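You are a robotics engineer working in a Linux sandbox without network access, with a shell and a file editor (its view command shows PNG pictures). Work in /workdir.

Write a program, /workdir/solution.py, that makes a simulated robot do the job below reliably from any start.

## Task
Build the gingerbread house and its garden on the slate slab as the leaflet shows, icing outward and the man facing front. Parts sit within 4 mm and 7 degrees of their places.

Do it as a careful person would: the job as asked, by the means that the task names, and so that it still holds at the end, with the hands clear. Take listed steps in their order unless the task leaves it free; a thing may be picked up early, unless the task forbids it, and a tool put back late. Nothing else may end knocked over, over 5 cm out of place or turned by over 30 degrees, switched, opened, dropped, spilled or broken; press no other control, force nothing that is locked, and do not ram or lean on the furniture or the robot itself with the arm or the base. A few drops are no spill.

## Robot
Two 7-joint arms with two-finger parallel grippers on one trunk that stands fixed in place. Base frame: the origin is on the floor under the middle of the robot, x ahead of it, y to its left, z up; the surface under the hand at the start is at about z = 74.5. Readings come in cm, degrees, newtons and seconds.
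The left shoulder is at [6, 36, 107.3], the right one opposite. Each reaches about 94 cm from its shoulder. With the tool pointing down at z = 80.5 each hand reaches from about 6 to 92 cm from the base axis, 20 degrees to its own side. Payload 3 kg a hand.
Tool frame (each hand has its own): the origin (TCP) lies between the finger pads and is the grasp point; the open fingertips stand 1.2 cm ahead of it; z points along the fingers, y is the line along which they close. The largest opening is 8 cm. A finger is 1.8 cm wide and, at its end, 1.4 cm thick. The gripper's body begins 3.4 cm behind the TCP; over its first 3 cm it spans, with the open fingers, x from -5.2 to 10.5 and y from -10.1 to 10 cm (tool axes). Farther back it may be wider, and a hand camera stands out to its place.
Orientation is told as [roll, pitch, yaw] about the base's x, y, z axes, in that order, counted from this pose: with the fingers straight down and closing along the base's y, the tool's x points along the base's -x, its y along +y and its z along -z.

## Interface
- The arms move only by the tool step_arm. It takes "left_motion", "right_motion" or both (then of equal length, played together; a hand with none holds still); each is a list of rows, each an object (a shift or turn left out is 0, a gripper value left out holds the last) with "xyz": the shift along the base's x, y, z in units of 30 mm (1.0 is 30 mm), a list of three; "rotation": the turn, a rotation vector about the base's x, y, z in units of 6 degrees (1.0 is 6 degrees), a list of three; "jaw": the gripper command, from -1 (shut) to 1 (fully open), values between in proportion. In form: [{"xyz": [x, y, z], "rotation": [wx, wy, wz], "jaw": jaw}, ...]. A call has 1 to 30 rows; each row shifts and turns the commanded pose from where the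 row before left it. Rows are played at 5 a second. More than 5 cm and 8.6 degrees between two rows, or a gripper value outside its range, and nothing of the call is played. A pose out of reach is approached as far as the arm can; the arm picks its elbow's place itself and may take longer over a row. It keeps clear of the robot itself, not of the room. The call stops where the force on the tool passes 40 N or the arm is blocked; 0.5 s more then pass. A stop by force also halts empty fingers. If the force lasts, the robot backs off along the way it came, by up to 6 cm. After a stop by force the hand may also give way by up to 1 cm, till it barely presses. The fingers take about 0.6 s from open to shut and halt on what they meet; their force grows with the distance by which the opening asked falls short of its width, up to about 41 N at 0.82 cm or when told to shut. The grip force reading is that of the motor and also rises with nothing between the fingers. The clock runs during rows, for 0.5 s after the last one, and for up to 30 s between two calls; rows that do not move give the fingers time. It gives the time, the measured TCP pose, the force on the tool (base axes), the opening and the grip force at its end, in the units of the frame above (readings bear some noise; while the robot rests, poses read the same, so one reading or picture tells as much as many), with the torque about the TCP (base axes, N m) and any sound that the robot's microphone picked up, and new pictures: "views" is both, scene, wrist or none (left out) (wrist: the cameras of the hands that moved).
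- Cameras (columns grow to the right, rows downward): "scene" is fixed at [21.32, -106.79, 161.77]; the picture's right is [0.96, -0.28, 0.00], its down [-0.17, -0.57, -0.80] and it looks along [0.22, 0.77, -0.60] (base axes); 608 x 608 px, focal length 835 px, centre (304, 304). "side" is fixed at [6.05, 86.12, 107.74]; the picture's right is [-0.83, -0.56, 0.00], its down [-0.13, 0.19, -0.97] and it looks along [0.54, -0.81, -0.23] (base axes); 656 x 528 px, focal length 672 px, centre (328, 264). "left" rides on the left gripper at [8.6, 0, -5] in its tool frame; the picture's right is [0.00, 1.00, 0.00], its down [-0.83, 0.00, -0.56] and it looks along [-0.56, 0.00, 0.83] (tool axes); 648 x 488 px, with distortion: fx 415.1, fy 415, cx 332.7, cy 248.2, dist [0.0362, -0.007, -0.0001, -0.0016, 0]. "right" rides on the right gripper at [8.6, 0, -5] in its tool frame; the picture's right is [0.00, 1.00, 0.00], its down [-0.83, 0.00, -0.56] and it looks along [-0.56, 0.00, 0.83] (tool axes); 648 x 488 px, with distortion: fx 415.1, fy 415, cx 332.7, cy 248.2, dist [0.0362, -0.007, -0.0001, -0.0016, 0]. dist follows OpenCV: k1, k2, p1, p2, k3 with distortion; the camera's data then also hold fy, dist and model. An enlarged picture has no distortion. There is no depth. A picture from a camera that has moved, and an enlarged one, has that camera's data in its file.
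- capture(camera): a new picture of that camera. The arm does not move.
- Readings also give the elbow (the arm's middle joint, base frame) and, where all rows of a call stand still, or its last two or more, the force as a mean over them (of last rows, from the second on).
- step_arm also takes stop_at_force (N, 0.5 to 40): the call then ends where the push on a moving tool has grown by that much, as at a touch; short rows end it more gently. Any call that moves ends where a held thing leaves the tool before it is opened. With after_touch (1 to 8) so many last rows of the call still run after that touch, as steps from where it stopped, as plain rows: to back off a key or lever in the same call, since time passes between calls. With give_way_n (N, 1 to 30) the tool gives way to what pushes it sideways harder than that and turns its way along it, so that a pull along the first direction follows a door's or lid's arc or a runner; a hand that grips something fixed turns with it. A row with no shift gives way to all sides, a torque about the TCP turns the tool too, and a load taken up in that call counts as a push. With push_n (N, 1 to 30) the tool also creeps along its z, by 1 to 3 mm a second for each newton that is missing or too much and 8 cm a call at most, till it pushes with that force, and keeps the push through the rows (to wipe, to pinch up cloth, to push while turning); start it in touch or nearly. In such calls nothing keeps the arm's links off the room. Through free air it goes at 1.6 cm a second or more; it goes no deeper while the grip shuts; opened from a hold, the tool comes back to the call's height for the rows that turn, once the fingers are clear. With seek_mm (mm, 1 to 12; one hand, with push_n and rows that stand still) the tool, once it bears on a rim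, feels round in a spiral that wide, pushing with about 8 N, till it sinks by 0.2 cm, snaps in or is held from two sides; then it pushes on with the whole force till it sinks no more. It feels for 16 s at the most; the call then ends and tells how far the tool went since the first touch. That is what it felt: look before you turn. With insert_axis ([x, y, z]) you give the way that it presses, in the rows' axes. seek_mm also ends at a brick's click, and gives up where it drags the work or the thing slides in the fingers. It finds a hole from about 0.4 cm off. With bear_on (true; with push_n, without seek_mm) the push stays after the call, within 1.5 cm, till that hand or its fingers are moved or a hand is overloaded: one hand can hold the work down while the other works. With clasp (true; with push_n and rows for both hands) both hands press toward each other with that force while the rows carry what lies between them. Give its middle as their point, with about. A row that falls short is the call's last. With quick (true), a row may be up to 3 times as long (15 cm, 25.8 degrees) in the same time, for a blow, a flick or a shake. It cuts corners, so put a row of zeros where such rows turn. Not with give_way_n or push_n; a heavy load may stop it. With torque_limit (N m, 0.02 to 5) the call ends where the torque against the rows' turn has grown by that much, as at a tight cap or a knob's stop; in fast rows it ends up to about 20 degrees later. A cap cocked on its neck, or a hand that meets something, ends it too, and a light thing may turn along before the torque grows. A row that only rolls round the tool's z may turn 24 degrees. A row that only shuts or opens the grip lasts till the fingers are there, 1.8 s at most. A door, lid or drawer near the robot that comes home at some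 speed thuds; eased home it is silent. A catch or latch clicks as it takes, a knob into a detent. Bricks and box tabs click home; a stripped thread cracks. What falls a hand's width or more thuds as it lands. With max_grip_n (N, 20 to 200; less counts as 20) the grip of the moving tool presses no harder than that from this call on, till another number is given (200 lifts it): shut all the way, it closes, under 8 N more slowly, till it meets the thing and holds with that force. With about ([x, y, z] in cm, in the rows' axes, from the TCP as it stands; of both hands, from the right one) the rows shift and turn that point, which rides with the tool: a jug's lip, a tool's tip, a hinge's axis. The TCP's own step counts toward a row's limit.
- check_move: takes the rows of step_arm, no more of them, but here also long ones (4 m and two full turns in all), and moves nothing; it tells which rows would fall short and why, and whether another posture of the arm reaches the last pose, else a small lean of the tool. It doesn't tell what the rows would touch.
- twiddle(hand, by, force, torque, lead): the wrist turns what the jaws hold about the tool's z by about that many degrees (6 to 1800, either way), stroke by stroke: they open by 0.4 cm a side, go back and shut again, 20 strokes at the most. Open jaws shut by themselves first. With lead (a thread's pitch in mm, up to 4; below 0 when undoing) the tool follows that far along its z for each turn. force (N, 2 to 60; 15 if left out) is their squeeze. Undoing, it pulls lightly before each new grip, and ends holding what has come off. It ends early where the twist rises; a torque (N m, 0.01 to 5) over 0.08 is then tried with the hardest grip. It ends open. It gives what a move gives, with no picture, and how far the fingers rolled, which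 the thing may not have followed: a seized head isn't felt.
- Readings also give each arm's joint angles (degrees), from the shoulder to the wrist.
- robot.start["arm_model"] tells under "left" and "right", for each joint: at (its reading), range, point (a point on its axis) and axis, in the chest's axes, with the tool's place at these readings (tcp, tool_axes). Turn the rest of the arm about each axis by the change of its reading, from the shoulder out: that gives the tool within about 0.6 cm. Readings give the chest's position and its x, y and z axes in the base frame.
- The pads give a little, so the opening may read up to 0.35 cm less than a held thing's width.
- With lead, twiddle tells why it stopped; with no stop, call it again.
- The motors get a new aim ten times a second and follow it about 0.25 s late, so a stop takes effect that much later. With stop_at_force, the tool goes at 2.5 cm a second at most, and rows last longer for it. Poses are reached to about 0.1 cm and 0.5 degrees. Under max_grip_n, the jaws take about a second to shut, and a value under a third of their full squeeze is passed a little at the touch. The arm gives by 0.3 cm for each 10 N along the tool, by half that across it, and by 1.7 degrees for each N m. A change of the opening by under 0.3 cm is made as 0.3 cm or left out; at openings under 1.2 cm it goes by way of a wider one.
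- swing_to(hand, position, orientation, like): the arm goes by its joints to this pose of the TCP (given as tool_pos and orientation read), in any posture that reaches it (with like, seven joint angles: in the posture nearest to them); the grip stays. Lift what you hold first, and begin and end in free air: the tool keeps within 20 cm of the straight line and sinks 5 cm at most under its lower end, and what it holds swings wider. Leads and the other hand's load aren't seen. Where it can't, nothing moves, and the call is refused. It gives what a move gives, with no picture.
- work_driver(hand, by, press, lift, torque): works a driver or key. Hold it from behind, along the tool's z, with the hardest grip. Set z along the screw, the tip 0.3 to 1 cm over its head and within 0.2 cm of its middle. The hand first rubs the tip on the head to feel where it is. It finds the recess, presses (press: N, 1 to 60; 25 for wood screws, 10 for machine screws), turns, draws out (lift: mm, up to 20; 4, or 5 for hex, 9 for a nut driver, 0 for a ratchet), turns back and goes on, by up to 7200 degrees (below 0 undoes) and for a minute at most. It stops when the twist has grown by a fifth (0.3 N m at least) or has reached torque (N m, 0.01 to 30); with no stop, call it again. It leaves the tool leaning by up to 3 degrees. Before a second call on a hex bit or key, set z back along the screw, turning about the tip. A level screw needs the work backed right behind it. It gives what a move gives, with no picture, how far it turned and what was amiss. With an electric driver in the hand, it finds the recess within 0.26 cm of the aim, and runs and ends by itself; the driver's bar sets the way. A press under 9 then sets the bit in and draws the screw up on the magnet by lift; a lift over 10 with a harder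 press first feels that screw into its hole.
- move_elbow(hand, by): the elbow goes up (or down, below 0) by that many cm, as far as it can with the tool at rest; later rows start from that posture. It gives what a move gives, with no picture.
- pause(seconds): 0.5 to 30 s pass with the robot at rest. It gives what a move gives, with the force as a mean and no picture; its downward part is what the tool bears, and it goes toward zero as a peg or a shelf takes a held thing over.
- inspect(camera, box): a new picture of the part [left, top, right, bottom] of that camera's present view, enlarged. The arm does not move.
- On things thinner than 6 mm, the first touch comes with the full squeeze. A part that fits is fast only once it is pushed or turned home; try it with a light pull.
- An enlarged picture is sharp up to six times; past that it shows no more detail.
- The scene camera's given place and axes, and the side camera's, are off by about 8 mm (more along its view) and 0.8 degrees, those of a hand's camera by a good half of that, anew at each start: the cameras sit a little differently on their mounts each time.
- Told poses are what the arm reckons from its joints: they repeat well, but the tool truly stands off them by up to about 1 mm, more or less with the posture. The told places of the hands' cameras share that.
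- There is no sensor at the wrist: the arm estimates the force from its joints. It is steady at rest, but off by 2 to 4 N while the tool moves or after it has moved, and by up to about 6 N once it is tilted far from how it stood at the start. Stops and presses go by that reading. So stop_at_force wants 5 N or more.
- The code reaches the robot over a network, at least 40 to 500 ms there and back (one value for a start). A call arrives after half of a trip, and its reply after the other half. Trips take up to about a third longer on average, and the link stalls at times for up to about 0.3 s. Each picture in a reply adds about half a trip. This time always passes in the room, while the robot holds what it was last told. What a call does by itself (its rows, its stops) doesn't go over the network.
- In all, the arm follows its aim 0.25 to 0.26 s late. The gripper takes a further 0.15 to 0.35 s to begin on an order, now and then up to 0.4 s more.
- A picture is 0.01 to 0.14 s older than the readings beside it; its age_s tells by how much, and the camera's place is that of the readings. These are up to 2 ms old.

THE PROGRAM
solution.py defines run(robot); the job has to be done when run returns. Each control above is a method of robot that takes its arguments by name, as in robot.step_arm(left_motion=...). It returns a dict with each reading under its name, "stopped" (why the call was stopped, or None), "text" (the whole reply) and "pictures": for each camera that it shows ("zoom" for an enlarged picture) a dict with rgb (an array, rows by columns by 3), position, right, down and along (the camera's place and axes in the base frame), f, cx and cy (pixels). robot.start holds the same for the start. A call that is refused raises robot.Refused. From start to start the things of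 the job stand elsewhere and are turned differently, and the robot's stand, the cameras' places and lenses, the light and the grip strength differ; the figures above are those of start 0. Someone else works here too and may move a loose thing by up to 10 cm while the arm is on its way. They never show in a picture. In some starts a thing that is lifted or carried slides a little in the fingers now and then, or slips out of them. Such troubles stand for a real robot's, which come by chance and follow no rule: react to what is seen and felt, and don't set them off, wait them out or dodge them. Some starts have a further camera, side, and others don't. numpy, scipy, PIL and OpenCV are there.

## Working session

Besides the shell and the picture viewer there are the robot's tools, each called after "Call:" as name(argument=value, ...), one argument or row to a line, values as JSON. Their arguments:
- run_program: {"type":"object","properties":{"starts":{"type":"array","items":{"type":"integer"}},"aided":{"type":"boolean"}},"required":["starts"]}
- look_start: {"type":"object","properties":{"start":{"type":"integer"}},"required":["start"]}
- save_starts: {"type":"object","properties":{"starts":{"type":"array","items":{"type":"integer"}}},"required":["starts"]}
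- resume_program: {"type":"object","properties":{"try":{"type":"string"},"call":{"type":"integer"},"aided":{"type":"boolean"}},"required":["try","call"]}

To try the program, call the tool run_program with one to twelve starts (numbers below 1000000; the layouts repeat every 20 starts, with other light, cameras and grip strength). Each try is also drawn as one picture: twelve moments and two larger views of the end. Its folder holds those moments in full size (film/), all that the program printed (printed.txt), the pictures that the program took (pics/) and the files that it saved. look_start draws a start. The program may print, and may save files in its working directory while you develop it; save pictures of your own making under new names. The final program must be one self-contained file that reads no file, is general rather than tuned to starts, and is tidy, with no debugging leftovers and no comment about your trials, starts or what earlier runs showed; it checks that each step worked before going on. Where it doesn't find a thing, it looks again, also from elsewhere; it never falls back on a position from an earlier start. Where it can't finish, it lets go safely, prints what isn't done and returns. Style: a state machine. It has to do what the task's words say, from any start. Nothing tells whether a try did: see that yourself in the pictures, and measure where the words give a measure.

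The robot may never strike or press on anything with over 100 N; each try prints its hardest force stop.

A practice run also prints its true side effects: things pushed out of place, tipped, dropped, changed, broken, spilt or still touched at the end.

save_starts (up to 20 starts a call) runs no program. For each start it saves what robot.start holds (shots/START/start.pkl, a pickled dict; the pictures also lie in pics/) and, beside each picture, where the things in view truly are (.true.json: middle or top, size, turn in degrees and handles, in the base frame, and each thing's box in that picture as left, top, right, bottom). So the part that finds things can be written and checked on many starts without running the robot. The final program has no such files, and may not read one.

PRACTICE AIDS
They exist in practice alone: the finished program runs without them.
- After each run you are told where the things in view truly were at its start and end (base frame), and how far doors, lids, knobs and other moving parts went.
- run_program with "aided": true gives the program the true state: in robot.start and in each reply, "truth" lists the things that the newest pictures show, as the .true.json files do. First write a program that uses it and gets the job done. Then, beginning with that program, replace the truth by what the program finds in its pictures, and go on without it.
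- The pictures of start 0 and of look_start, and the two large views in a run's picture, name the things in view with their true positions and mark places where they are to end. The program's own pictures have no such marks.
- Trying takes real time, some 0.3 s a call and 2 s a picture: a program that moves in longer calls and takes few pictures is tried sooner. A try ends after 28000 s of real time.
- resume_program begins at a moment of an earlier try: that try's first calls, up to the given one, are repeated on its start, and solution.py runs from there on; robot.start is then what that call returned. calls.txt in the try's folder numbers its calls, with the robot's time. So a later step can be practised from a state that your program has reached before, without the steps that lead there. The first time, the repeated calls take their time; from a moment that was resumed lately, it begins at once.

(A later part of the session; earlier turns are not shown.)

View /workdir/runs/024_start58/film.png

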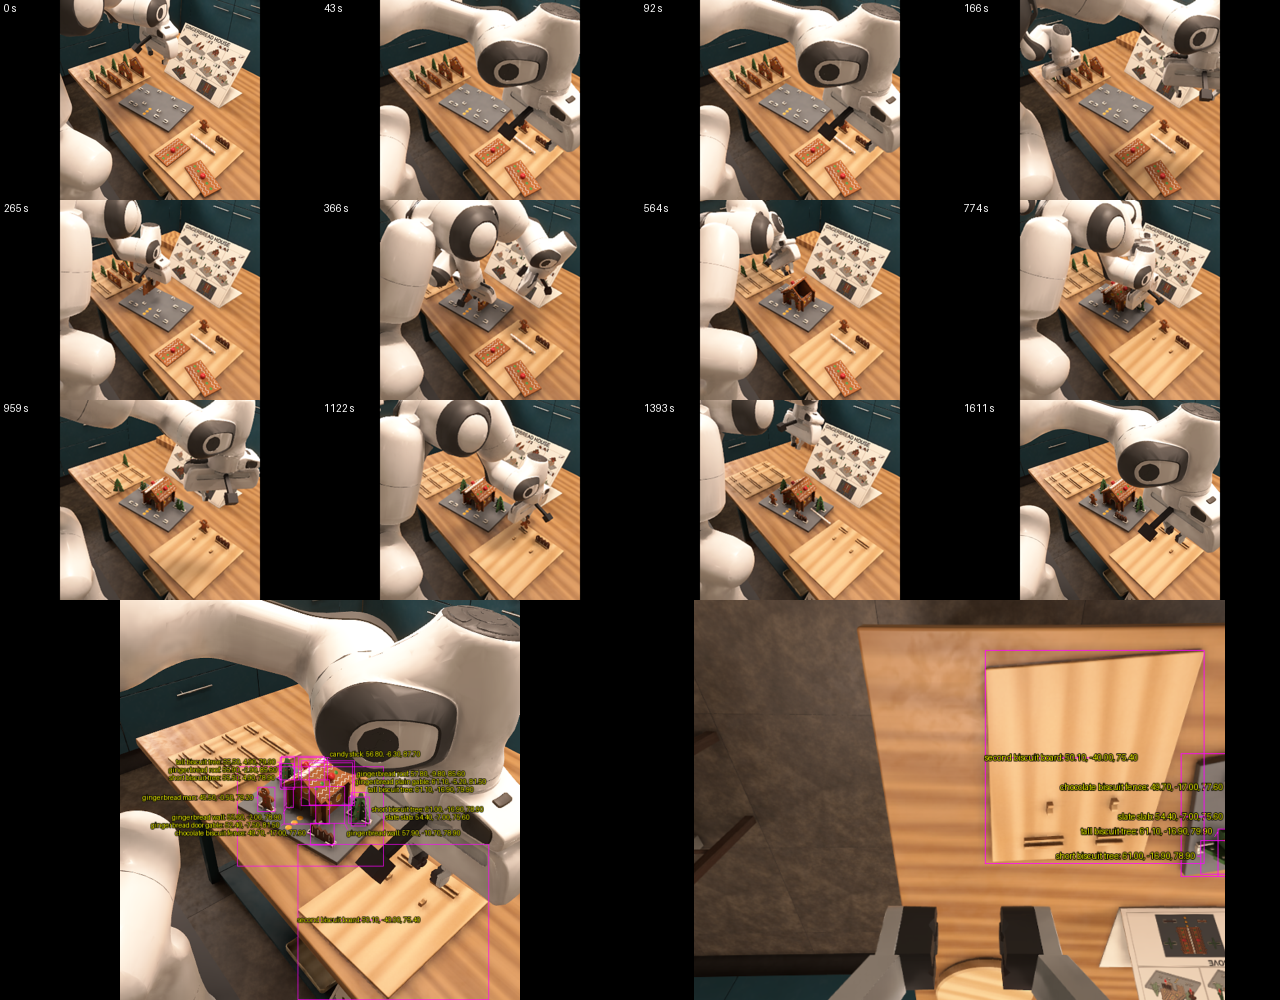

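```bash
cd /workdir; ls; wc -l src/*; cat build.sh
```

```text
__pycache__
build.sh
dev
pics
runs
shots
solution.py
src
start0
   220 src/a_geometry.py
   259 src/b_shapes.py
   236 src/c_arm.py
   234 src/d_fit.py
   290 src/e_find.py
   469 src/f_plan.py
   232 src/g_shop.py
   360 src/h_job.py
  2300 total
#!/bin/sh
# build.sh [dev file ...]: concatenates the sources (and dev extras) into solution.py
cd /workdir; cat src/*.py "$@" > solution.py; python3 -m py_compile solution.py && wc -l solution.py
```

```bash
cd /workdir; cat src/h_job.py
```

```text
# ---------------------------------------------------------------- the job

class Builder(Workshop):
    """The state machine. Each state is a method that returns the next state."""

    HOVER = 1.8
    SLACK = 0.2
    STATES_PER_STEP = 90

    def __init__(self, robot):
        super().__init__(robot)
        self.step = self.part = self.plan = None
        self.in_the_way = False
        self.tried_grips = []
        self.setbacks = 0

    def run(self):
        state, effort = self.find_slab, Counter()
        while state:
            effort[self.step] += 1
            try:
                state = self.give_up() if effort[self.step] > self.STATES_PER_STEP else state()
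            except Trouble as trouble:
                print(f"Trouble: {trouble}")
                self.setbacks += 1
                if isinstance(trouble, Slipped):
                    self.parts.remove(trouble.part)
                state = self.recover

    # ---- helpers of the states

    def planner(self):
        return Planner(self.arms, self.part, self.target(self.step), self.step.engagement + self.HOVER,
                       self.things(but=self.part), self.tried_grips)

    def held_grip(self):
        return Grip(self.part.kind, inverse(self.holder.in_hand), self.holder.opening)

    def hover(self, height):
        """The tool's pose that has the part so high above its goal."""
        return moved(self.plan.goal, height * UP) @ inverse(self.holder.in_hand)

    def height_to_go(self):
        return self.part.middle[2] - self.part.at(self.plan.goal).middle[2]

    def will_settle(self):
        """Whether the held part is right over its place, and so low that it is guided there once it is let go."""
        height = self.height_to_go()
        return (height < min(self.step.engagement - 0.2, 0.8)
                and is_at(self.part, moved(self.plan.goal, height * UP), 0.4, 4.0))

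    def glance(self, arm):
        """Corrects the part's pose by the picture of the hand that is about to take it."""
        sighting = refine(self.part, [self.photo(arm)], self.things(), (0.25, 0.25, 0.12, 0.7, 0.7, 1.5))
        if sighting.refuted or sighting.seen > 150 and not sighting.confirmed:
            raise Trouble(f"the {self.part.kind} is no longer where it was")
        if sighting.confirmed:
            self.part.pose = sighting.thing.pose

    def approach(self, opening):
        """Brings the plan's hand to just short of the part, and looks at it from there."""
        arm, tool = self.plan.arm, self.part.pose @ self.plan.grip.pose
        arm.set_jaws(opening)
        self.go(arm, tool @ shift(z=-(STAND_OFF if self.holder else APPROACH)))
        arm.retreat = arm.aim
        if not arm.move(tool @ shift(z=-APPROACH), stop_at_force=9):
            raise Trouble(f"the {arm.side} hand was stopped short of the {self.part.kind}")
        self.glance(arm)

    def measure_held(self):
        """Finds how the part sits in the fingers, and gives the sighting of it."""
        arm = self.holder
        sighting = refine_held(self.part, self.both_views(arm, self.part), self.things(), arm.pose)
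        if sighting.confirmed:
            arm.hold(self.part, sighting.thing.pose)
        return sighting

    def watch_held(self, descent=0.0):
        """Brings the free hand's camera to where it sees the held part; False where it does from nowhere."""
        return any(self.measure_held().confirmed for _ in self.vantages(self.part, descent))

    # ---- states: getting to know the table

    def find_slab(self):
        for y, arm in product((0, 25, -25), self.arms):
            if self.travel(arm, looking((50, y, TABLE_HEIGHT), 48, -20 * arm.chain.outward, 68)):
                for slab in identify(["slab"], laid_out, [self.photo(arm)], []):
                    self.slab = slab.at(level_slab(slab.pose))
                    self.fixtures = [Thing("leaflet zone", shift(*self.slab.pose[:3, 3]))]
                    return self.calibrate
        print("The slab is not to be seen.")
        return self.finish

    def calibrate(self):
        views = []
        for arm in self.arms:
            for distance, azimuth, elevation in ((38, -100, 50), (21, -120, 75), (21, -30, 55), (21, 60, 80), (40, 30, 60)):
                if self.travel(arm, looking(self.slab.middle, distance, azimuth * arm.chain.outward, elevation)):
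                    views.append((arm, self.photo(arm)))
            self.park(arm)
        calibrate_cameras(self.arms, self.slab, views)
        return self.find_leaflet

    def find_leaflet(self):
        for azimuth, arm in product((25, 10), self.arms):
            if self.travel(arm, looking(self.slab.middle + (32, 0, 10), 54, -azimuth * arm.chain.outward, 36)):
                found = leaflet_in(self.photo(arm), [self.slab])
                if found:
                    self.fixtures = [found]
                    break
        return self.survey

    def survey(self):
        views = []
        for arm, side in zip(self.arms, SIDES.values()):
            board, count = apply(self.slab.pose, (32 * side, 1, 2)), len(views)
            for azimuth, elevation in ((0, 48), (45, 58), (0, 58), (-30, 60), (0, 70)):
                if len(views) < count + 2 and self.travel(arm, looking(board, 42, azimuth * side, elevation)):
                    views.append(self.photo(arm))
        self.parts = sorted(identify(self.missing(), laid_out, views, self.things()), key=lambda part: part.middle[0])
        self.find_boards(views)
        return self.scan if self.missing() else self.choose

    def scan(self):
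        """Looks all over the table for the parts that are missing."""
        for x, y in ((-32, 0), (32, 0), (0, 0), (-20, 18), (20, 18), (-50, 8), (50, 8)):
            if self.missing():
                self.take_stock(self.look_around(apply(self.slab.pose, (x, y, 0))))
        if self.step and not any(part.kind == self.step.kind for part in self.loose()) and not self.placed(self.step):
            print(f"The {self.step.name} is not to be seen.")
            return self.finish
        return self.choose

    def search(self):
        """Looks round the place where something has happened."""
        self.take_stock(self.look_around((self.part or self.slab).middle))
        return self.choose

    # ---- states: taking a part

    def choose(self):
        """Selects the next step and its part, or else a part that lies on that one or in its place."""
        if self.holder:
            return self.carry if self.setbacks < 3 else self.put_down
        self.step = next((step for step in self.steps if not self.placed(step)), None)
        if not self.step:
            return self.review
        loose = self.loose()
        wanted = next((part for part in loose if part.kind == self.step.kind), None)
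        if not wanted:
            return self.scan
        place = wanted.at(self.target(self.step))
        hindering = [part for part in self.parts if part is not wanted
                     and (rests_on(part, wanted) or part in loose and depths(place, part).max() > 0.1)]
        self.in_the_way = bool(hindering)
        self.part = max(hindering, key=lambda part: part.middle[2], default=wanted)
        return self.locate

    def locate(self):
        """Measures the part closely."""
        part, sightings = self.part, []
        lean = 1.5 if part.kind in PLATES and part.pose[2, 2] > 0.999 else 3.0
        for arm in self.vantages(part):
            view, _ = self.close_up(arm, part)
            sightings.append(refine_either_way(part, [view], self.things(), (0.35, 0.35, lean / 12, lean, lean, 3)))
            if sightings[-1].confirmed:
                part.pose = sightings[-1].thing.pose
                break
        if all(sighting.refuted for sighting in sightings):
            self.dismiss(part)
            raise Trouble(f"the {part.kind} is not seen where it was")
        return self.choose if self.placed(self.step) else self.decide

    def decide(self):
        """Plans how to take the part; where there is no way, or it has failed again and again, how to drag it."""
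        planner = self.planner()
        self.plan = not self.in_the_way and (planner.transfer() or planner.relay()) or planner.fetch()
        if not self.plan or self.setbacks > 3:
            drag = dragging(self.part, self.arms, self.slab, self.things(but=self.part))
            if drag:
                self.plan = drag
                return self.drag
        if not self.plan:
            self.dismiss(self.part)
            raise Trouble(f"no grip fits the {self.part.kind}")
        return self.reach

    def drag(self):
        arm, part = self.plan.arm, self.part
        change = self.plan.goal @ inverse(part.pose)
        self.approach(0)
        if not arm.move(part.pose @ self.plan.grip.pose @ shift(z=-0.6), 0.5, stop_at_force=9):
            raise Trouble(f"the fingers met something at the {part.kind}")
        arm.drag(change)
        self.parts.remove(part)
        self.setbacks = 0
        return self.search

    def reach(self):
        self.tried_grips.append(self.plan.grip)
        self.approach(opening_for(self.plan.grip.width, GRASP_PLAY))
        return self.grasp

    def grasp(self):
        arm, grip, part = self.plan.arm, self.plan.grip, self.part
        tool = part.pose @ grip.pose
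        if arm.move(tool @ shift(z=0.5 - APPROACH)):
            arm.move(tool, 0.5, stop_at_force=9)
        if gap(arm.pose, tool)[0] > 0.35:
            raise Trouble(f"the fingers met something at the {part.kind}")
        self.glance(arm)
        if gap(part.pose @ grip.pose, tool)[0] > 0.5:
            raise Trouble(f"the {part.kind} has shifted")
        arm.set_jaws(0)
        if not max(grip.width - 0.6, EMPTY) < arm.opening < grip.width + 0.4:
            arm.set_jaws(opening_for(grip.width, GRASP_PLAY))
            raise Trouble(f"the fingers did not close on the {part.kind}")
        return self.take_over if self.holder else self.lift

    def lift(self):
        arm, part = self.plan.arm, self.part
        arm.hold(part, arm.pose @ inverse(self.plan.grip.pose))
        if not arm.move(moved(arm.aim, 2.5 * way_out(part, self.things(but=part))), 0.5, stop_at_force=15):
            arm.let_go(APPROACH)
            raise Trouble(f"the {part.kind} does not come free")
        self.setbacks = 0
        return self.carry

    # ---- states: passing a part to the other hand

    def present(self):
        giver = self.holder
        plan = self.planner().handover(giver, self.held_grip())
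        if not plan:
            return self.put_down
        self.go(giver, plan.goal @ inverse(giver.in_hand))
        if not self.watch_held():
            return self.put_down
        self.plan = self.planner().handover(giver, self.held_grip(), self.part.pose)
        return self.reach if self.plan else self.present

    def take_over(self):
        giver, taker = self.holder, self.plan.arm
        giver.let_go(STAND_OFF)
        taker.hold(self.part, taker.pose @ inverse(self.plan.grip.pose))
        if not giver.withdraw():
            raise Trouble(f"the {giver.side} hand does not come free")
        self.park(giver)
        return self.carry

    # ---- states: setting a part in

    def carry(self):
        if self.in_the_way:
            return self.put_down
        self.plan = self.planner().setting(self.holder, self.held_grip(), self.SLACK)
        if not self.plan:
            return self.present
        height = self.step.engagement + self.HOVER
        self.go(self.holder, self.hover(height))
        return self.align if self.watch_held(height) else self.put_down

    def align(self):
        """Brings the part right above its place, by how it has been seen to sit in the fingers."""
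        arm, height = self.holder, self.step.engagement + self.HOVER
        distance, angle = gap(arm.pose, self.hover(height))
        settled = distance < 0.35 and angle < 2.5
        if not settled:
            self.plan = self.planner().setting(arm, self.held_grip(), self.SLACK)
            if not self.plan or gap(arm.pose, self.hover(height))[1] > 20:
                return self.carry
        if not arm.move(self.hover(height), 0.5, stop_at_force=10):
            raise Trouble(f"the {self.part.kind} met something above its place")
        if settled:
            return self.insert
        return self.align if self.measure_held().confirmed else self.carry

    def insert(self):
        arm, drop = self.holder, self.plan.drop
        arm.retreat = arm.aim
        for force in (7, 12):
            now = self.height_to_go()
            stages = [(now + 0.1, 0.25), (self.step.engagement - 0.6, 0.25), (drop + 0.5, 0.4), (drop, 0.12)]
            for height, pace in stages:
                if drop <= height <= now + 0.1:
                    now = height - 0.1
                    if not arm.move(self.hover(height), pace, stop_at_force=force):
                        break
            if not self.measure_held().refuted and self.will_settle():
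                return self.release
        raise Trouble(f"the {self.part.kind} does not go in")

    def release(self):
        arm = self.holder
        arm.let_go(APPROACH)
        self.part.pose = self.plan.goal
        if not arm.withdraw():
            raise Trouble(f"the {arm.side} hand does not come free")
        return self.check

    def check(self):
        sighting = refine(self.part, self.both_views(self.plan.arm, self.part), self.things(),
                          (0.25, 0.25, 0.25, 2.5, 2.5, 2.5))
        if sighting.confirmed:
            self.part.pose = sighting.thing.pose
        if not (sighting.confirmed and self.placed(self.step)):
            raise Trouble(f"the {self.step.name} is not seen in its place")
        print(f"The {self.step.name} is in its place.")
        for lessons in [self.tried_grips, self.dismissed] + [arm.dead_ends for arm in self.arms]:
            lessons.clear()
        return self.choose

    def review(self):
        """Looks at the finished work from all sides."""
        self.part = None
        self.take_stock(self.look_around(self.slab.middle))
        return self.finish if all(map(self.placed, self.steps)) else self.choose

    # ---- states: after trouble, and at the end

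    def recover(self):
        reply = self.robot.pause(seconds=3)
        for arm in self.arms:
            arm.read(reply)
        for arm in self.arms:
            arm.withdraw()
        return self.search if self.parts else self.find_slab

    def put_down(self):
        """Lays the held part on a free spot of the table, or where it is if none can be reached."""
        arm = self.holder
        for tool in islice(free_spots(arm, self.slab, self.things(but=arm.held)), 6):
            if self.travel(arm, tool):
                break
        arm.set_down()
        return self.search

    def give_up(self):
        with suppress(Trouble):
            for arm in self.arms:
                arm.withdraw()
            if self.holder:
                self.put_down()
        return self.finish()

    def finish(self):
        for arm in self.arms:
            with suppress(Trouble):
                if arm.held:
                    arm.set_down()
            with suppress(Trouble):
                self.park(arm)
        left = [step.name for step in self.steps if not (self.slab and self.placed(step))]
        print(f"Not done: {', '.join(left)}." if left else "The house and its garden are built.")


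def run(robot):
    Builder(robot).run()
```

```bash
cd /workdir; cat src/a_geometry.py src/b_shapes.py
```

```text
"""Builds the gingerbread house and its garden on the slate slab.

Lengths are in cm and angles in degrees. Poses are 4 x 4 matrices.
"""
from collections import Counter, defaultdict
from contextlib import suppress
from dataclasses import dataclass, replace
from functools import cached_property, lru_cache
from itertools import combinations, islice, product

import cv2
import numpy as np
from scipy.optimize import least_squares
from scipy.spatial.distance import cdist
from scipy.spatial.transform import Rotation


# ---------------------------------------------------------------- geometry

UP = np.array([0.0, 0.0, 1.0])


def shift(x=0.0, y=0.0, z=0.0):
    pose = np.eye(4)
    pose[:3, 3] = x, y, z
    return pose


def turn(axes, degrees):
    pose = np.eye(4)
    pose[:3, :3] = Rotation.from_euler(axes, degrees, degrees=True).as_matrix()
    return pose


def frame(x, y, z, origin=(0, 0, 0)):
    """The pose with these axes, made exactly orthonormal."""
    pose = shift(*origin)
    pose[:3, :3] = Rotation.from_matrix(np.array([x, y, z], float).T).as_matrix()
    return pose


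def twist(vector):
    """The pose for a shift and a rotation vector."""
    pose = shift(*vector[:3])
    pose[:3, :3] = cv2.Rodrigues(np.radians(np.array(vector[3:], float)))[0]
    return pose


def untwist(pose):
    return np.r_[pose[:3, 3], Rotation.from_matrix(pose[:3, :3]).as_rotvec(degrees=True)]


def inverse(pose):
    result = np.eye(4)
    result[:3, :3] = pose[:3, :3].T
    result[:3, 3] = -pose[:3, :3].T @ pose[:3, 3]
    return result


def apply(pose, points):
    return np.asarray(points, float) @ pose[:3, :3].T + pose[:3, 3]


def unit(vectors):
    vectors = np.asarray(vectors, float)
    return vectors / np.maximum(np.linalg.norm(vectors, axis=-1, keepdims=True), 1e-9)


def moved(pose, step):
    """The pose shifted along the base's axes."""
    return shift(*step) @ pose


def difference(start, end):
    """Shift and rotation vector from one pose to another, in the base's axes."""
    rotation = Rotation.from_matrix(end[:3, :3] @ start[:3, :3].T)
    return np.r_[end[:3, 3] - start[:3, 3], rotation.as_rotvec(degrees=True)]


def advanced(pose, step):
    """The pose after a shift and a turn about its own origin, in the base's axes."""
    result = twist(np.r_[0, 0, 0, step[3:]]) @ pose
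    result[:3, 3] = pose[:3, 3] + step[:3]
    return result


def gap(a, b):
    """Distance and angle between two poses."""
    step = difference(a, b)
    return np.linalg.norm(step[:3]), np.linalg.norm(step[3:])


def heading(vector):
    return np.degrees(np.arctan2(vector[1], vector[0]))


def wrapped(degrees):
    return (degrees + 180.0) % 360.0 - 180.0


def few(items, count):
    return items[np.random.default_rng(0).permutation(len(items))[:count]]


def arc(x, y, radius, first=0.0, last=360.0, count=16):
    angles = np.radians(np.linspace(first, last, count, endpoint=last - first < 360))
    return [(x + radius * np.cos(a), y + radius * np.sin(a)) for a in angles]


def mirrored(half):
    """A whole outline from its right half, which runs from the bottom to the top."""
    return list(half) + [(-x, y) for x, y in reversed(half) if abs(x) > 1e-6]


def rectangle(x0, x1, y0, y1):
    return [(x0, y0), (x1, y0), (x1, y1), (x0, y1)]


def spaced(a, b, step):
    """Points spread evenly between two others, without the ends."""
    count = max(1, round(np.linalg.norm(np.subtract(b, a)) / step))
    return np.add(a, np.outer((np.arange(count) + 0.5) / count, np.subtract(b, a)))


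def outline_distance(outline, points):
    """Signed distance from a polygon, negative inside."""
    side = np.roll(outline, -1, axis=0) - outline
    offset = points[:, None, :] - outline
    along = np.clip((offset * side).sum(2) / (side * side).sum(1), 0, 1)
    distance = np.linalg.norm(offset - along[..., None] * side, axis=2).min(1)
    straddles = (offset[..., 1] >= 0) != (offset[..., 1] >= side[:, 1])
    to_left = (side[:, 0] * offset[..., 1] > side[:, 1] * offset[..., 0]) == (side[:, 1] > 0)
    return np.where((straddles & to_left).sum(1) % 2, -distance, distance)


class Prism:
    """An outline in the xy plane of a pose, drawn out along its z from low to high."""

    def __init__(self, outline, low, high, pose=np.eye(4), colour=None):
        outline = np.array(outline, float)
        clockwise = cv2.contourArea(outline.astype(np.float32), oriented=True) < 0
        self.outline = outline[::-1] if clockwise else outline
        self.low, self.high, self.pose, self.colour = low, high, pose, colour
        self.box = np.array([[*outline.min(0), low], [*outline.max(0), high]])
        self.to_own = inverse(pose)
        self.corners = apply(pose, [(x, y, z) for z in (low, high) for x, y in self.outline])

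    def own_distance(self, points):
        across = outline_distance(self.outline, points[:, :2])
        along = np.maximum(self.low - points[:, 2], points[:, 2] - self.high)
        outside = np.hypot(np.maximum(across, 0), np.maximum(along, 0))
        return outside + np.minimum(np.maximum(across, along), 0)

    def distance(self, points, reach=3.0):
        """Signed distances of the points; exact up to the reach."""
        points = apply(self.to_own, points)
        distance = np.maximum(self.box[0] - points, points - self.box[1]).max(1)
        near = distance < reach
        distance[near] = self.own_distance(points[near])
        return distance

    def hides(self, points, eye, margin=0.0):
        """Which of the points cannot be seen from the eye for this prism."""
        points = apply(self.to_own, points)
        ray = apply(self.to_own, eye) - points
        ray[np.abs(ray) < 1e-9] = 1e-9
        a, b = (self.box[0] - margin - points) / ray, (self.box[1] + margin - points) / ray
        enter = np.maximum(np.minimum(a, b).max(1), 0)
        leave = np.minimum(np.maximum(a, b).min(1), 1)
        hidden = enter < leave
        if hidden.any():
            steps = np.linspace(enter[hidden], leave[hidden], 14)[1:-1, :, None]
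            samples = (points[hidden] + steps * ray[hidden]).reshape(-1, 3)
            hidden[hidden] = (self.own_distance(samples).reshape(12, -1) < margin).any(0)
        return hidden

    def edges(self, step):
        """Points on the edges, with the edge's direction and the normals of its two faces."""
        found = []
        corners = np.c_[self.outline, np.zeros(len(self.outline))]
        ways = unit(np.roll(corners, -1, axis=0) - corners)
        normals = np.cross(ways, UP)
        for i, corner in enumerate(corners):
            for height, face in ((self.low, -UP), (self.high, UP)):
                for point in spaced(corner, corners[(i + 1) % len(corners)], step):
                    found.append((point + height * UP, ways[i], normals[i], face))
            for point in spaced(corner + self.low * UP, corner + self.high * UP, step / 2):
                found.append((point, UP, normals[i], normals[i - 1]))
        found = np.array(found) @ self.pose[:3, :3].T
        found[:, 0] += self.pose[:3, 3]
        return found

    def faces(self, step):
        """Points on the faces, with their normals."""
        found = []
        grid = np.stack(np.meshgrid(*[spaced([a], [b], step)[:, 0] for a, b in self.box.T[:2]]), -1)
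        grid = grid.reshape(-1, 2)
        for point in grid[outline_distance(self.outline, grid) < -0.1]:
            found += [((*point, self.low), -UP), ((*point, self.high), UP)]
        for a, b in zip(self.outline, np.roll(self.outline, -1, axis=0)):
            normal = np.cross(unit([*(b - a), 0]), UP)
            for height in spaced([self.low], [self.high], step)[:, 0]:
                found += [((*point, height), normal) for point in spaced(a, b, step)]
        found = np.array(found) @ self.pose[:3, :3].T
        found[:, 0] += self.pose[:3, 3]
        return found


def room(solids, poses, points, reach):
    """The least distance, up to the reach, between the points and the solids at a pose or at each of several."""
    corners = np.concatenate([solid.corners for solid in solids])
    local = (points - poses[..., None, :3, 3]) @ poses[..., :3, :3]
    near = ((local > corners.min(0) - reach) & (local < corners.max(0) + reach)).all(-1)
    distances = np.full(near.shape, float(reach))
    distances[near] = np.min([solid.distance(local[near], reach) for solid in solids], axis=0)
    return distances.min(-1, initial=reach)


def lowest(solids, pose):
    return min(apply(pose, solid.corners)[:, 2].min() for solid in solids)


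# ---------------------------------------------------------------- the kit

TABLE_HEIGHT = 74.5
THICKNESS = 0.7
SLAB_THICKNESS = 1.4
BOARD_THICKNESS = 0.8
CLIP_HEIGHT = 0.8
PITCH = 40.0
FACING = turn("x", 90)
FRONT = shift(y=-THICKNESS / 2) @ FACING
BACK = turn("z", 180) @ FRONT
PALE = ("white", "yellow", "paper")


@dataclass
class Mark:
    """A decoration on a face: its edges and points that have its colour."""
    colour: str
    edges: np.ndarray
    spots: np.ndarray
    radius: float


def mark(colour, face, rim, outward, spots, radius, height):
    def lifted(points, z=height):
        return apply(face, np.c_[points, np.full(len(points), z)])

    normal = face[:3, 2]
    outward = np.c_[outward, np.zeros(len(outward))] @ face[:3, :3].T
    edges = [(p, np.cross(normal, o), normal, o) for p, o in zip(lifted(rim), outward)]
    spots = [(p, normal) for p in lifted(spots, max(height, 0.08))]
    return Mark(colour, np.array(edges), np.array(spots), radius)


def dot(colour, face, x, y, radius, height=0.04):
    outward = np.array(arc(0, 0, 1, 10, 370, int(6 + 14 * radius)))
    spots = arc(x, y, radius * 0.55, 45, 405, 4) if radius > 0.7 else [(x, y)]
    return mark(colour, face, (x, y) + radius * outward, outward, spots, radius, height)


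def piping(face, line, width=0.17):
    """A line of white icing."""
    line = np.array(line, float)
    pieces = [(p, unit(b - a)) for a, b in zip(line, line[1:]) for p in spaced(a, b, 0.6)]
    middle, way = np.array(pieces).transpose(1, 0, 2)
    outward = np.r_[way, -way] @ np.array([[0, 1], [-1, 0]])
    rim = np.r_[middle, middle] + outward * width / 2
    return mark("white", face, rim, outward, middle, width / 2, 0.05)


def zigzag(face, half_length, y, swing, period):
    count = round(4 * half_length / period) + 1
    xs = np.linspace(-half_length, half_length, count)
    return piping(face, [(x, y + swing * (-1) ** i) for i, x in enumerate(xs)])


def window(x, z):
    return [dot("yellow", FRONT, x, z, 1.0), piping(FRONT, arc(x, z, 1.09, 0, 359.9, 15))]


class Shape:
    """Solids and marks of one kind of thing, sampled for fitting and for clearance checks."""

    def __init__(self, solids, marks=(), step=0.35):
        self.solids, self.colour = solids, solids[0].colour
        pieces = [(s.edges(step), s.colour, np.inf) for s in solids] + [(m.edges, m.colour, m.radius) for m in marks]
        self.edges = np.concatenate([edges for edges, _, _ in pieces])
        self.girth = np.concatenate([[radius] * len(edges) for edges, _, radius in pieces])
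        self.brighter = np.concatenate([[colour in PALE] * len(edges) for edges, colour, _ in pieces])
        self.painted = np.isfinite(self.girth)
        faces = [s.faces(1.7 * step) for s in solids]
        self.skin = np.concatenate([self.edges[~self.painted, 0]] + [f[:, 0] for f in faces])
        self.box = np.array([self.skin.min(0), self.skin.max(0)])
        self.middle = self.box.mean(0)
        self.radius = np.linalg.norm(self.box[1] - self.middle)
        point, _, a, b = solids[0].edges(1.2).transpose(1, 0, 2)
        halo = point + 0.9 * unit(a + b)
        self.halo = halo[self.distance(halo) > 0.55]

        self.spots = {}
        for solid, spots in zip(solids, faces):
            for decoration in marks:
                distances = np.linalg.norm(spots[:, None, 0] - decoration.spots[:, 0], axis=2)
                spots = spots[distances.min(1) > min(decoration.radius, 0.4) + 0.2]
            self.add_spots(solid.colour, spots)
        for decoration in marks:
            self.add_spots(decoration.colour, decoration.spots)

    def add_spots(self, colour, spots):
        self.spots[colour] = np.concatenate([self.spots.get(colour, spots[:0]), spots])

    def with_bare_back(self):
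        """Notes that the face behind the icing has none."""
        iced = np.concatenate([spots for colour, spots in self.spots.items() if colour in PALE])
        self.add_spots("bare", np.stack([iced[:, 0] - (THICKNESS + 0.08) * iced[:, 1], -iced[:, 1]], 1))
        return self

    def distance(self, points):
        return np.min([solid.distance(points) for solid in self.solids], axis=0)


def biscuit(half, colour, marks):
    """A flat part: x runs along it, z up from its foot, and its front faces -y."""
    return Shape([Prism(mirrored(half), -THICKNESS / 2, THICKNESS / 2, FACING, colour)], marks)


def slot(x, mouth, end):
    """The outline of a slot with a chamfered mouth, from its left lip to its right lip."""
    throat = mouth + 0.35 * np.sign(end - mouth)
    return [(x - 0.62, mouth), (x - 0.42, throat), (x - 0.42, end),
            (x + 0.42, end), (x + 0.42, throat), (x + 0.62, mouth)]


def wall():
    half = [(6.2, 0), (6.2, 6)] + slot(4.5, 6, 2.95)[::-1]
    marks = window(-1.9, 3.1) + window(1.9, 3.1) + [zigzag(FRONT, 3.6, 5.3, 0.2, 1.2)]
    return biscuit(half, "brown", marks).with_bare_back()


def gable(with_door):
    door = [(0.7, 4.4), (1.4, 3.4), (1.4, 0)] if with_door else []
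    ear = [(6.2, 6), (6.65, 6.536), (6.037, 7.05), (5.587, 6.514)]
    marks = window(0, 7.4)
    for x in (-2.8, 2.8):
        marks += [dot(colour, FRONT, x, z, 0.35) for colour, z in (("red", 2), ("green", 3.5), ("red", 5))]
    if with_door:
        marks.append(piping(FRONT, mirrored([(1.7, 0.15), (1.7, 3.5), (0.92, 4.68)])))
    return biscuit(door + slot(4.5, 0, 3.05) + [(6.2, 0)] + ear + [(0, 11.2)], "brown", marks).with_bare_back()


def tree(tall):
    tiers = [(2.8, 0), (2.8, 0.9), (1.7, 2.7), (2.3, 2.7), (1.3, 4.6), (1.8, 4.6)]
    if tall:
        half = slot(0, 0, 3.25)[3:] + tiers + [(0.15, 8)]
    else:
        half = tiers + [(1.12, 6)] + slot(0, 6, 3.15)[:2:-1]
    marks = [dot("red" if tall else "white", face, side * x, z, 0.22)
             for face in (FRONT, BACK) for side in (-1, 1) for x, z in ((1.8, 1.37), (1.3, 3.28), (1.0, 4.98))]
    return biscuit(half, "green", marks)


def man():
    half = [(0, 1.2), (0.6, 0), (1.9, 0), (1.9, 0.5), (1.0, 2.3), (1.0, 3.3)]
    half += arc(1.79, 3.95, 0.65, -90, 90, 7) + arc(0, 5.5, 1.1, -55, 90, 9)
    marks = [dot("red", FRONT, 0, z, 0.24) for z in (2.33, 3.13, 3.93)]
    for side in (-1, 1):
        marks += [dot("white", FRONT, side * 0.4, 5.85, 0.16), piping(FRONT, [(side * 1.8, 3.4), (side * 1.8, 4.45)])]
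    return biscuit(half, "brown", marks).with_bare_back()


def fence():
    half = [(3.2, 0), (3.2, 2.6), (2.4, 3.4), (1.6, 2.6), (0.8, 3.4), (0, 2.6)]
    marks = [piping(face, [(x, 1.0), (x, 2.78)], 0.19) for face in (FRONT, BACK) for x in (-2.4, -0.8, 0.8, 2.4)]
    return biscuit(half, "brown", marks)


def roof():
    """x runs down the slope, y along the ridge and z out from the underside."""
    top = shift(z=THICKNESS)
    marks = [dot("green", top, 0, y, 0.5) for y in (-5, -2.7, 2.7, 5)]
    marks += [zigzag(top @ turn("z", 90), 6, y, 0.3 * np.sign(y), 1.5) for y in (-2.8, -1.5, 1.5, 2.8)]
    return Shape([Prism(rectangle(-3.6, 3.6, -6.5, 6.5), 0, THICKNESS, colour="brown"),
                  Prism(arc(0, 0, 0.88), THICKNESS, THICKNESS + 1.35, colour="red")], marks).with_bare_back()


def stick():
    """y runs along the stick's axis."""
    return Shape([Prism(arc(0, 0, 0.5, count=20), -6.5, 6.5, FACING, "white")], step=0.5)


def clips(place, start, end):
    """The pair of U-shaped clips that holds a part's foot."""
    def profile(inner):
        return [(inner, 0), (inner + 0.5, 0), (inner + 0.5, 0.71), (inner + 0.42, CLIP_HEIGHT),
                (inner + 0.22, CLIP_HEIGHT), (inner, 0.5)]

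    bars = []
    for flip in (0, 180):
        half = place @ turn("z", flip)
        bars.append(Prism(profile(end + 0.08), -0.4, 0.4, half @ FACING, "white"))
        for low, high in ((start + 0.03, end + 0.48), (-end - 0.48, -start - 0.03)):
            bars.append(Prism(profile(0.4), low, high, half @ turn("z", 90) @ FACING, "white"))
    return bars


# Places in the slab's frame: x to the right, y to the back, z up from its top.
SIDES = {"left": -1, "right": 1}
WALL_PLACES = {name: shift(4.5 * side, 2.5) @ turn("z", 90 * side) for name, side in SIDES.items()}
TREE_PLACES = {name: shift(11.3 * side, 4) for name, side in SIDES.items()}
ROOF_PLACES = {name: shift(y=2.5) @ turn("z", 90 - 90 * side) @ shift(2.829, 0, 8.828) @ turn("y", PITCH)
               for name, side in SIDES.items()}
MAN_PLACE, FENCE_PLACE, STICK_PLACE = shift(-8.5, -7), shift(8.5, -7), shift(0, 2.5, 11.84)


def slab():
    solids = [Prism(rectangle(-15.5, 15.5, -10.5, 10.5), -SLAB_THICKNESS, 0, colour="grey")]
    for side in SIDES:
        solids += clips(WALL_PLACES[side], 5.2, 6.2) + clips(TREE_PLACES[side], 1.2, 2.8)
    solids += clips(MAN_PLACE, 0.6, 1.9) + clips(FENCE_PLACE, 1.6, 3.2)
    return Shape(solids, [dot("yellow", np.eye(4), 0, y, 0.79, 0.03) for y in (-4.5, -6.6, -8.7)], step=0.4)


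def leaflet():
    """The sheet that leans back from the robot; x runs back from its foot."""
    leaning = shift(z=0.4) @ turn("y", 30) @ FACING
    return Shape([Prism(rectangle(-0.3, 0, 0, 30), -21, 21, leaning, "paper")], step=1.2)


def leaflet_zone():
    """The room that is kept clear till the leaflet has been found, from the slab's middle."""
    side_view = [(20, -SLAB_THICKNESS), (55, -SLAB_THICKNESS), (50, 26), (33, 26)]
    return Shape([Prism(side_view, -26, 30, FACING, "grey")], step=1.2)


def board(layout):
    """A board with the rails in which the flat parts stand and the posts on which the stick lies."""
    solids = [Prism(rectangle(-12, 12, -15, 15), -BOARD_THICKNESS, 0)]
    for kind, x, y in layout:
        if kind == "stick":
            solids += [Prism(rectangle(end - 0.4, end + 0.4, -0.9, 0.9), 0, 1.0, shift(x, y)) for end in (-4.5, 4.5)]
        else:
            half = min(PLATES[kind].box[1, 0], 6.2) - 0.7
            solids += [Prism(rectangle(-half, half, side, side + 0.4), 0, 0.8, shift(x, y)) for side in (-0.8, 0.4)]
    return Shape(solids, step=0.5)


PLATES = {"wall": wall(), "door gable": gable(True), "plain gable": gable(False), "short tree": tree(False),
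          "tall tree": tree(True), "man": man(), "fence": fence()}
BOARDS = {"first board": [("wall", 4, -11.5), ("wall", 4, -4.5), ("door gable", 4, 3), ("plain gable", 4, 11),
                          ("short tree", -7.5, -11.5), ("short tree", -7.5, -4.5),
                          ("tall tree", -7.5, 3), ("tall tree", -7.5, 11)],
          "second board": [("man", -6, 11), ("fence", 4, 11), ("stick", -1, 4.5)]}
SUPPORTS = ["slab", *BOARDS]
SHAPES = {"slab": slab(), "leaflet": leaflet(), "leaflet zone": leaflet_zone(), "roof": roof(), "stick": stick(),
          **PLATES, **{kind: board(layout) for kind, layout in BOARDS.items()}}


@lru_cache(maxsize=None)
def finger_solids(opening):
    """The two fingers in the tool's frame: first their ends, then their shanks."""
    y = opening / 2
    end = mirrored([(0.89, -0.65), (0.89, 0.9), (0.5, 1.2)])
    shank = [(y + 1.5, -0.6), (y + 2.65, -2.5), (y + 2.65, -3.5), (y + 1.2, -3.5), (y + 1.2, -2.3), (y + 0.6, -0.6)]
    return ([Prism(end, y, y + 1.45, turn("z", side) @ FACING) for side in (0, 180)]
            + [Prism(shank, -0.95, 0.95, turn("z", side) @ FACING) for side in (90, -90)])


HAND_BODY = [Prism(mirrored([(3.2, -12), (2.5, -6), (1.9, -3.4)]), -10.3, 10.3, FACING),
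             Prism(rectangle(-5.3, -2.5, -8.4, -4.3), -1.8, 1.8, FACING),
             Prism([(7.4, -6.2), (9.6, -4.6), (11.3, -7.1), (9.2, -8.6), (2.8, -10.1), (2.8, -8.8)],
                   -1.5, 1.5, FACING),
             Prism(arc(0, 0, 5.5, count=12), -30, -11)]


@lru_cache(maxsize=None)
def hand_skin(opening):
    return np.r_[Shape(HAND_BODY, step=0.8).skin, Shape(finger_solids(opening)).skin]
```

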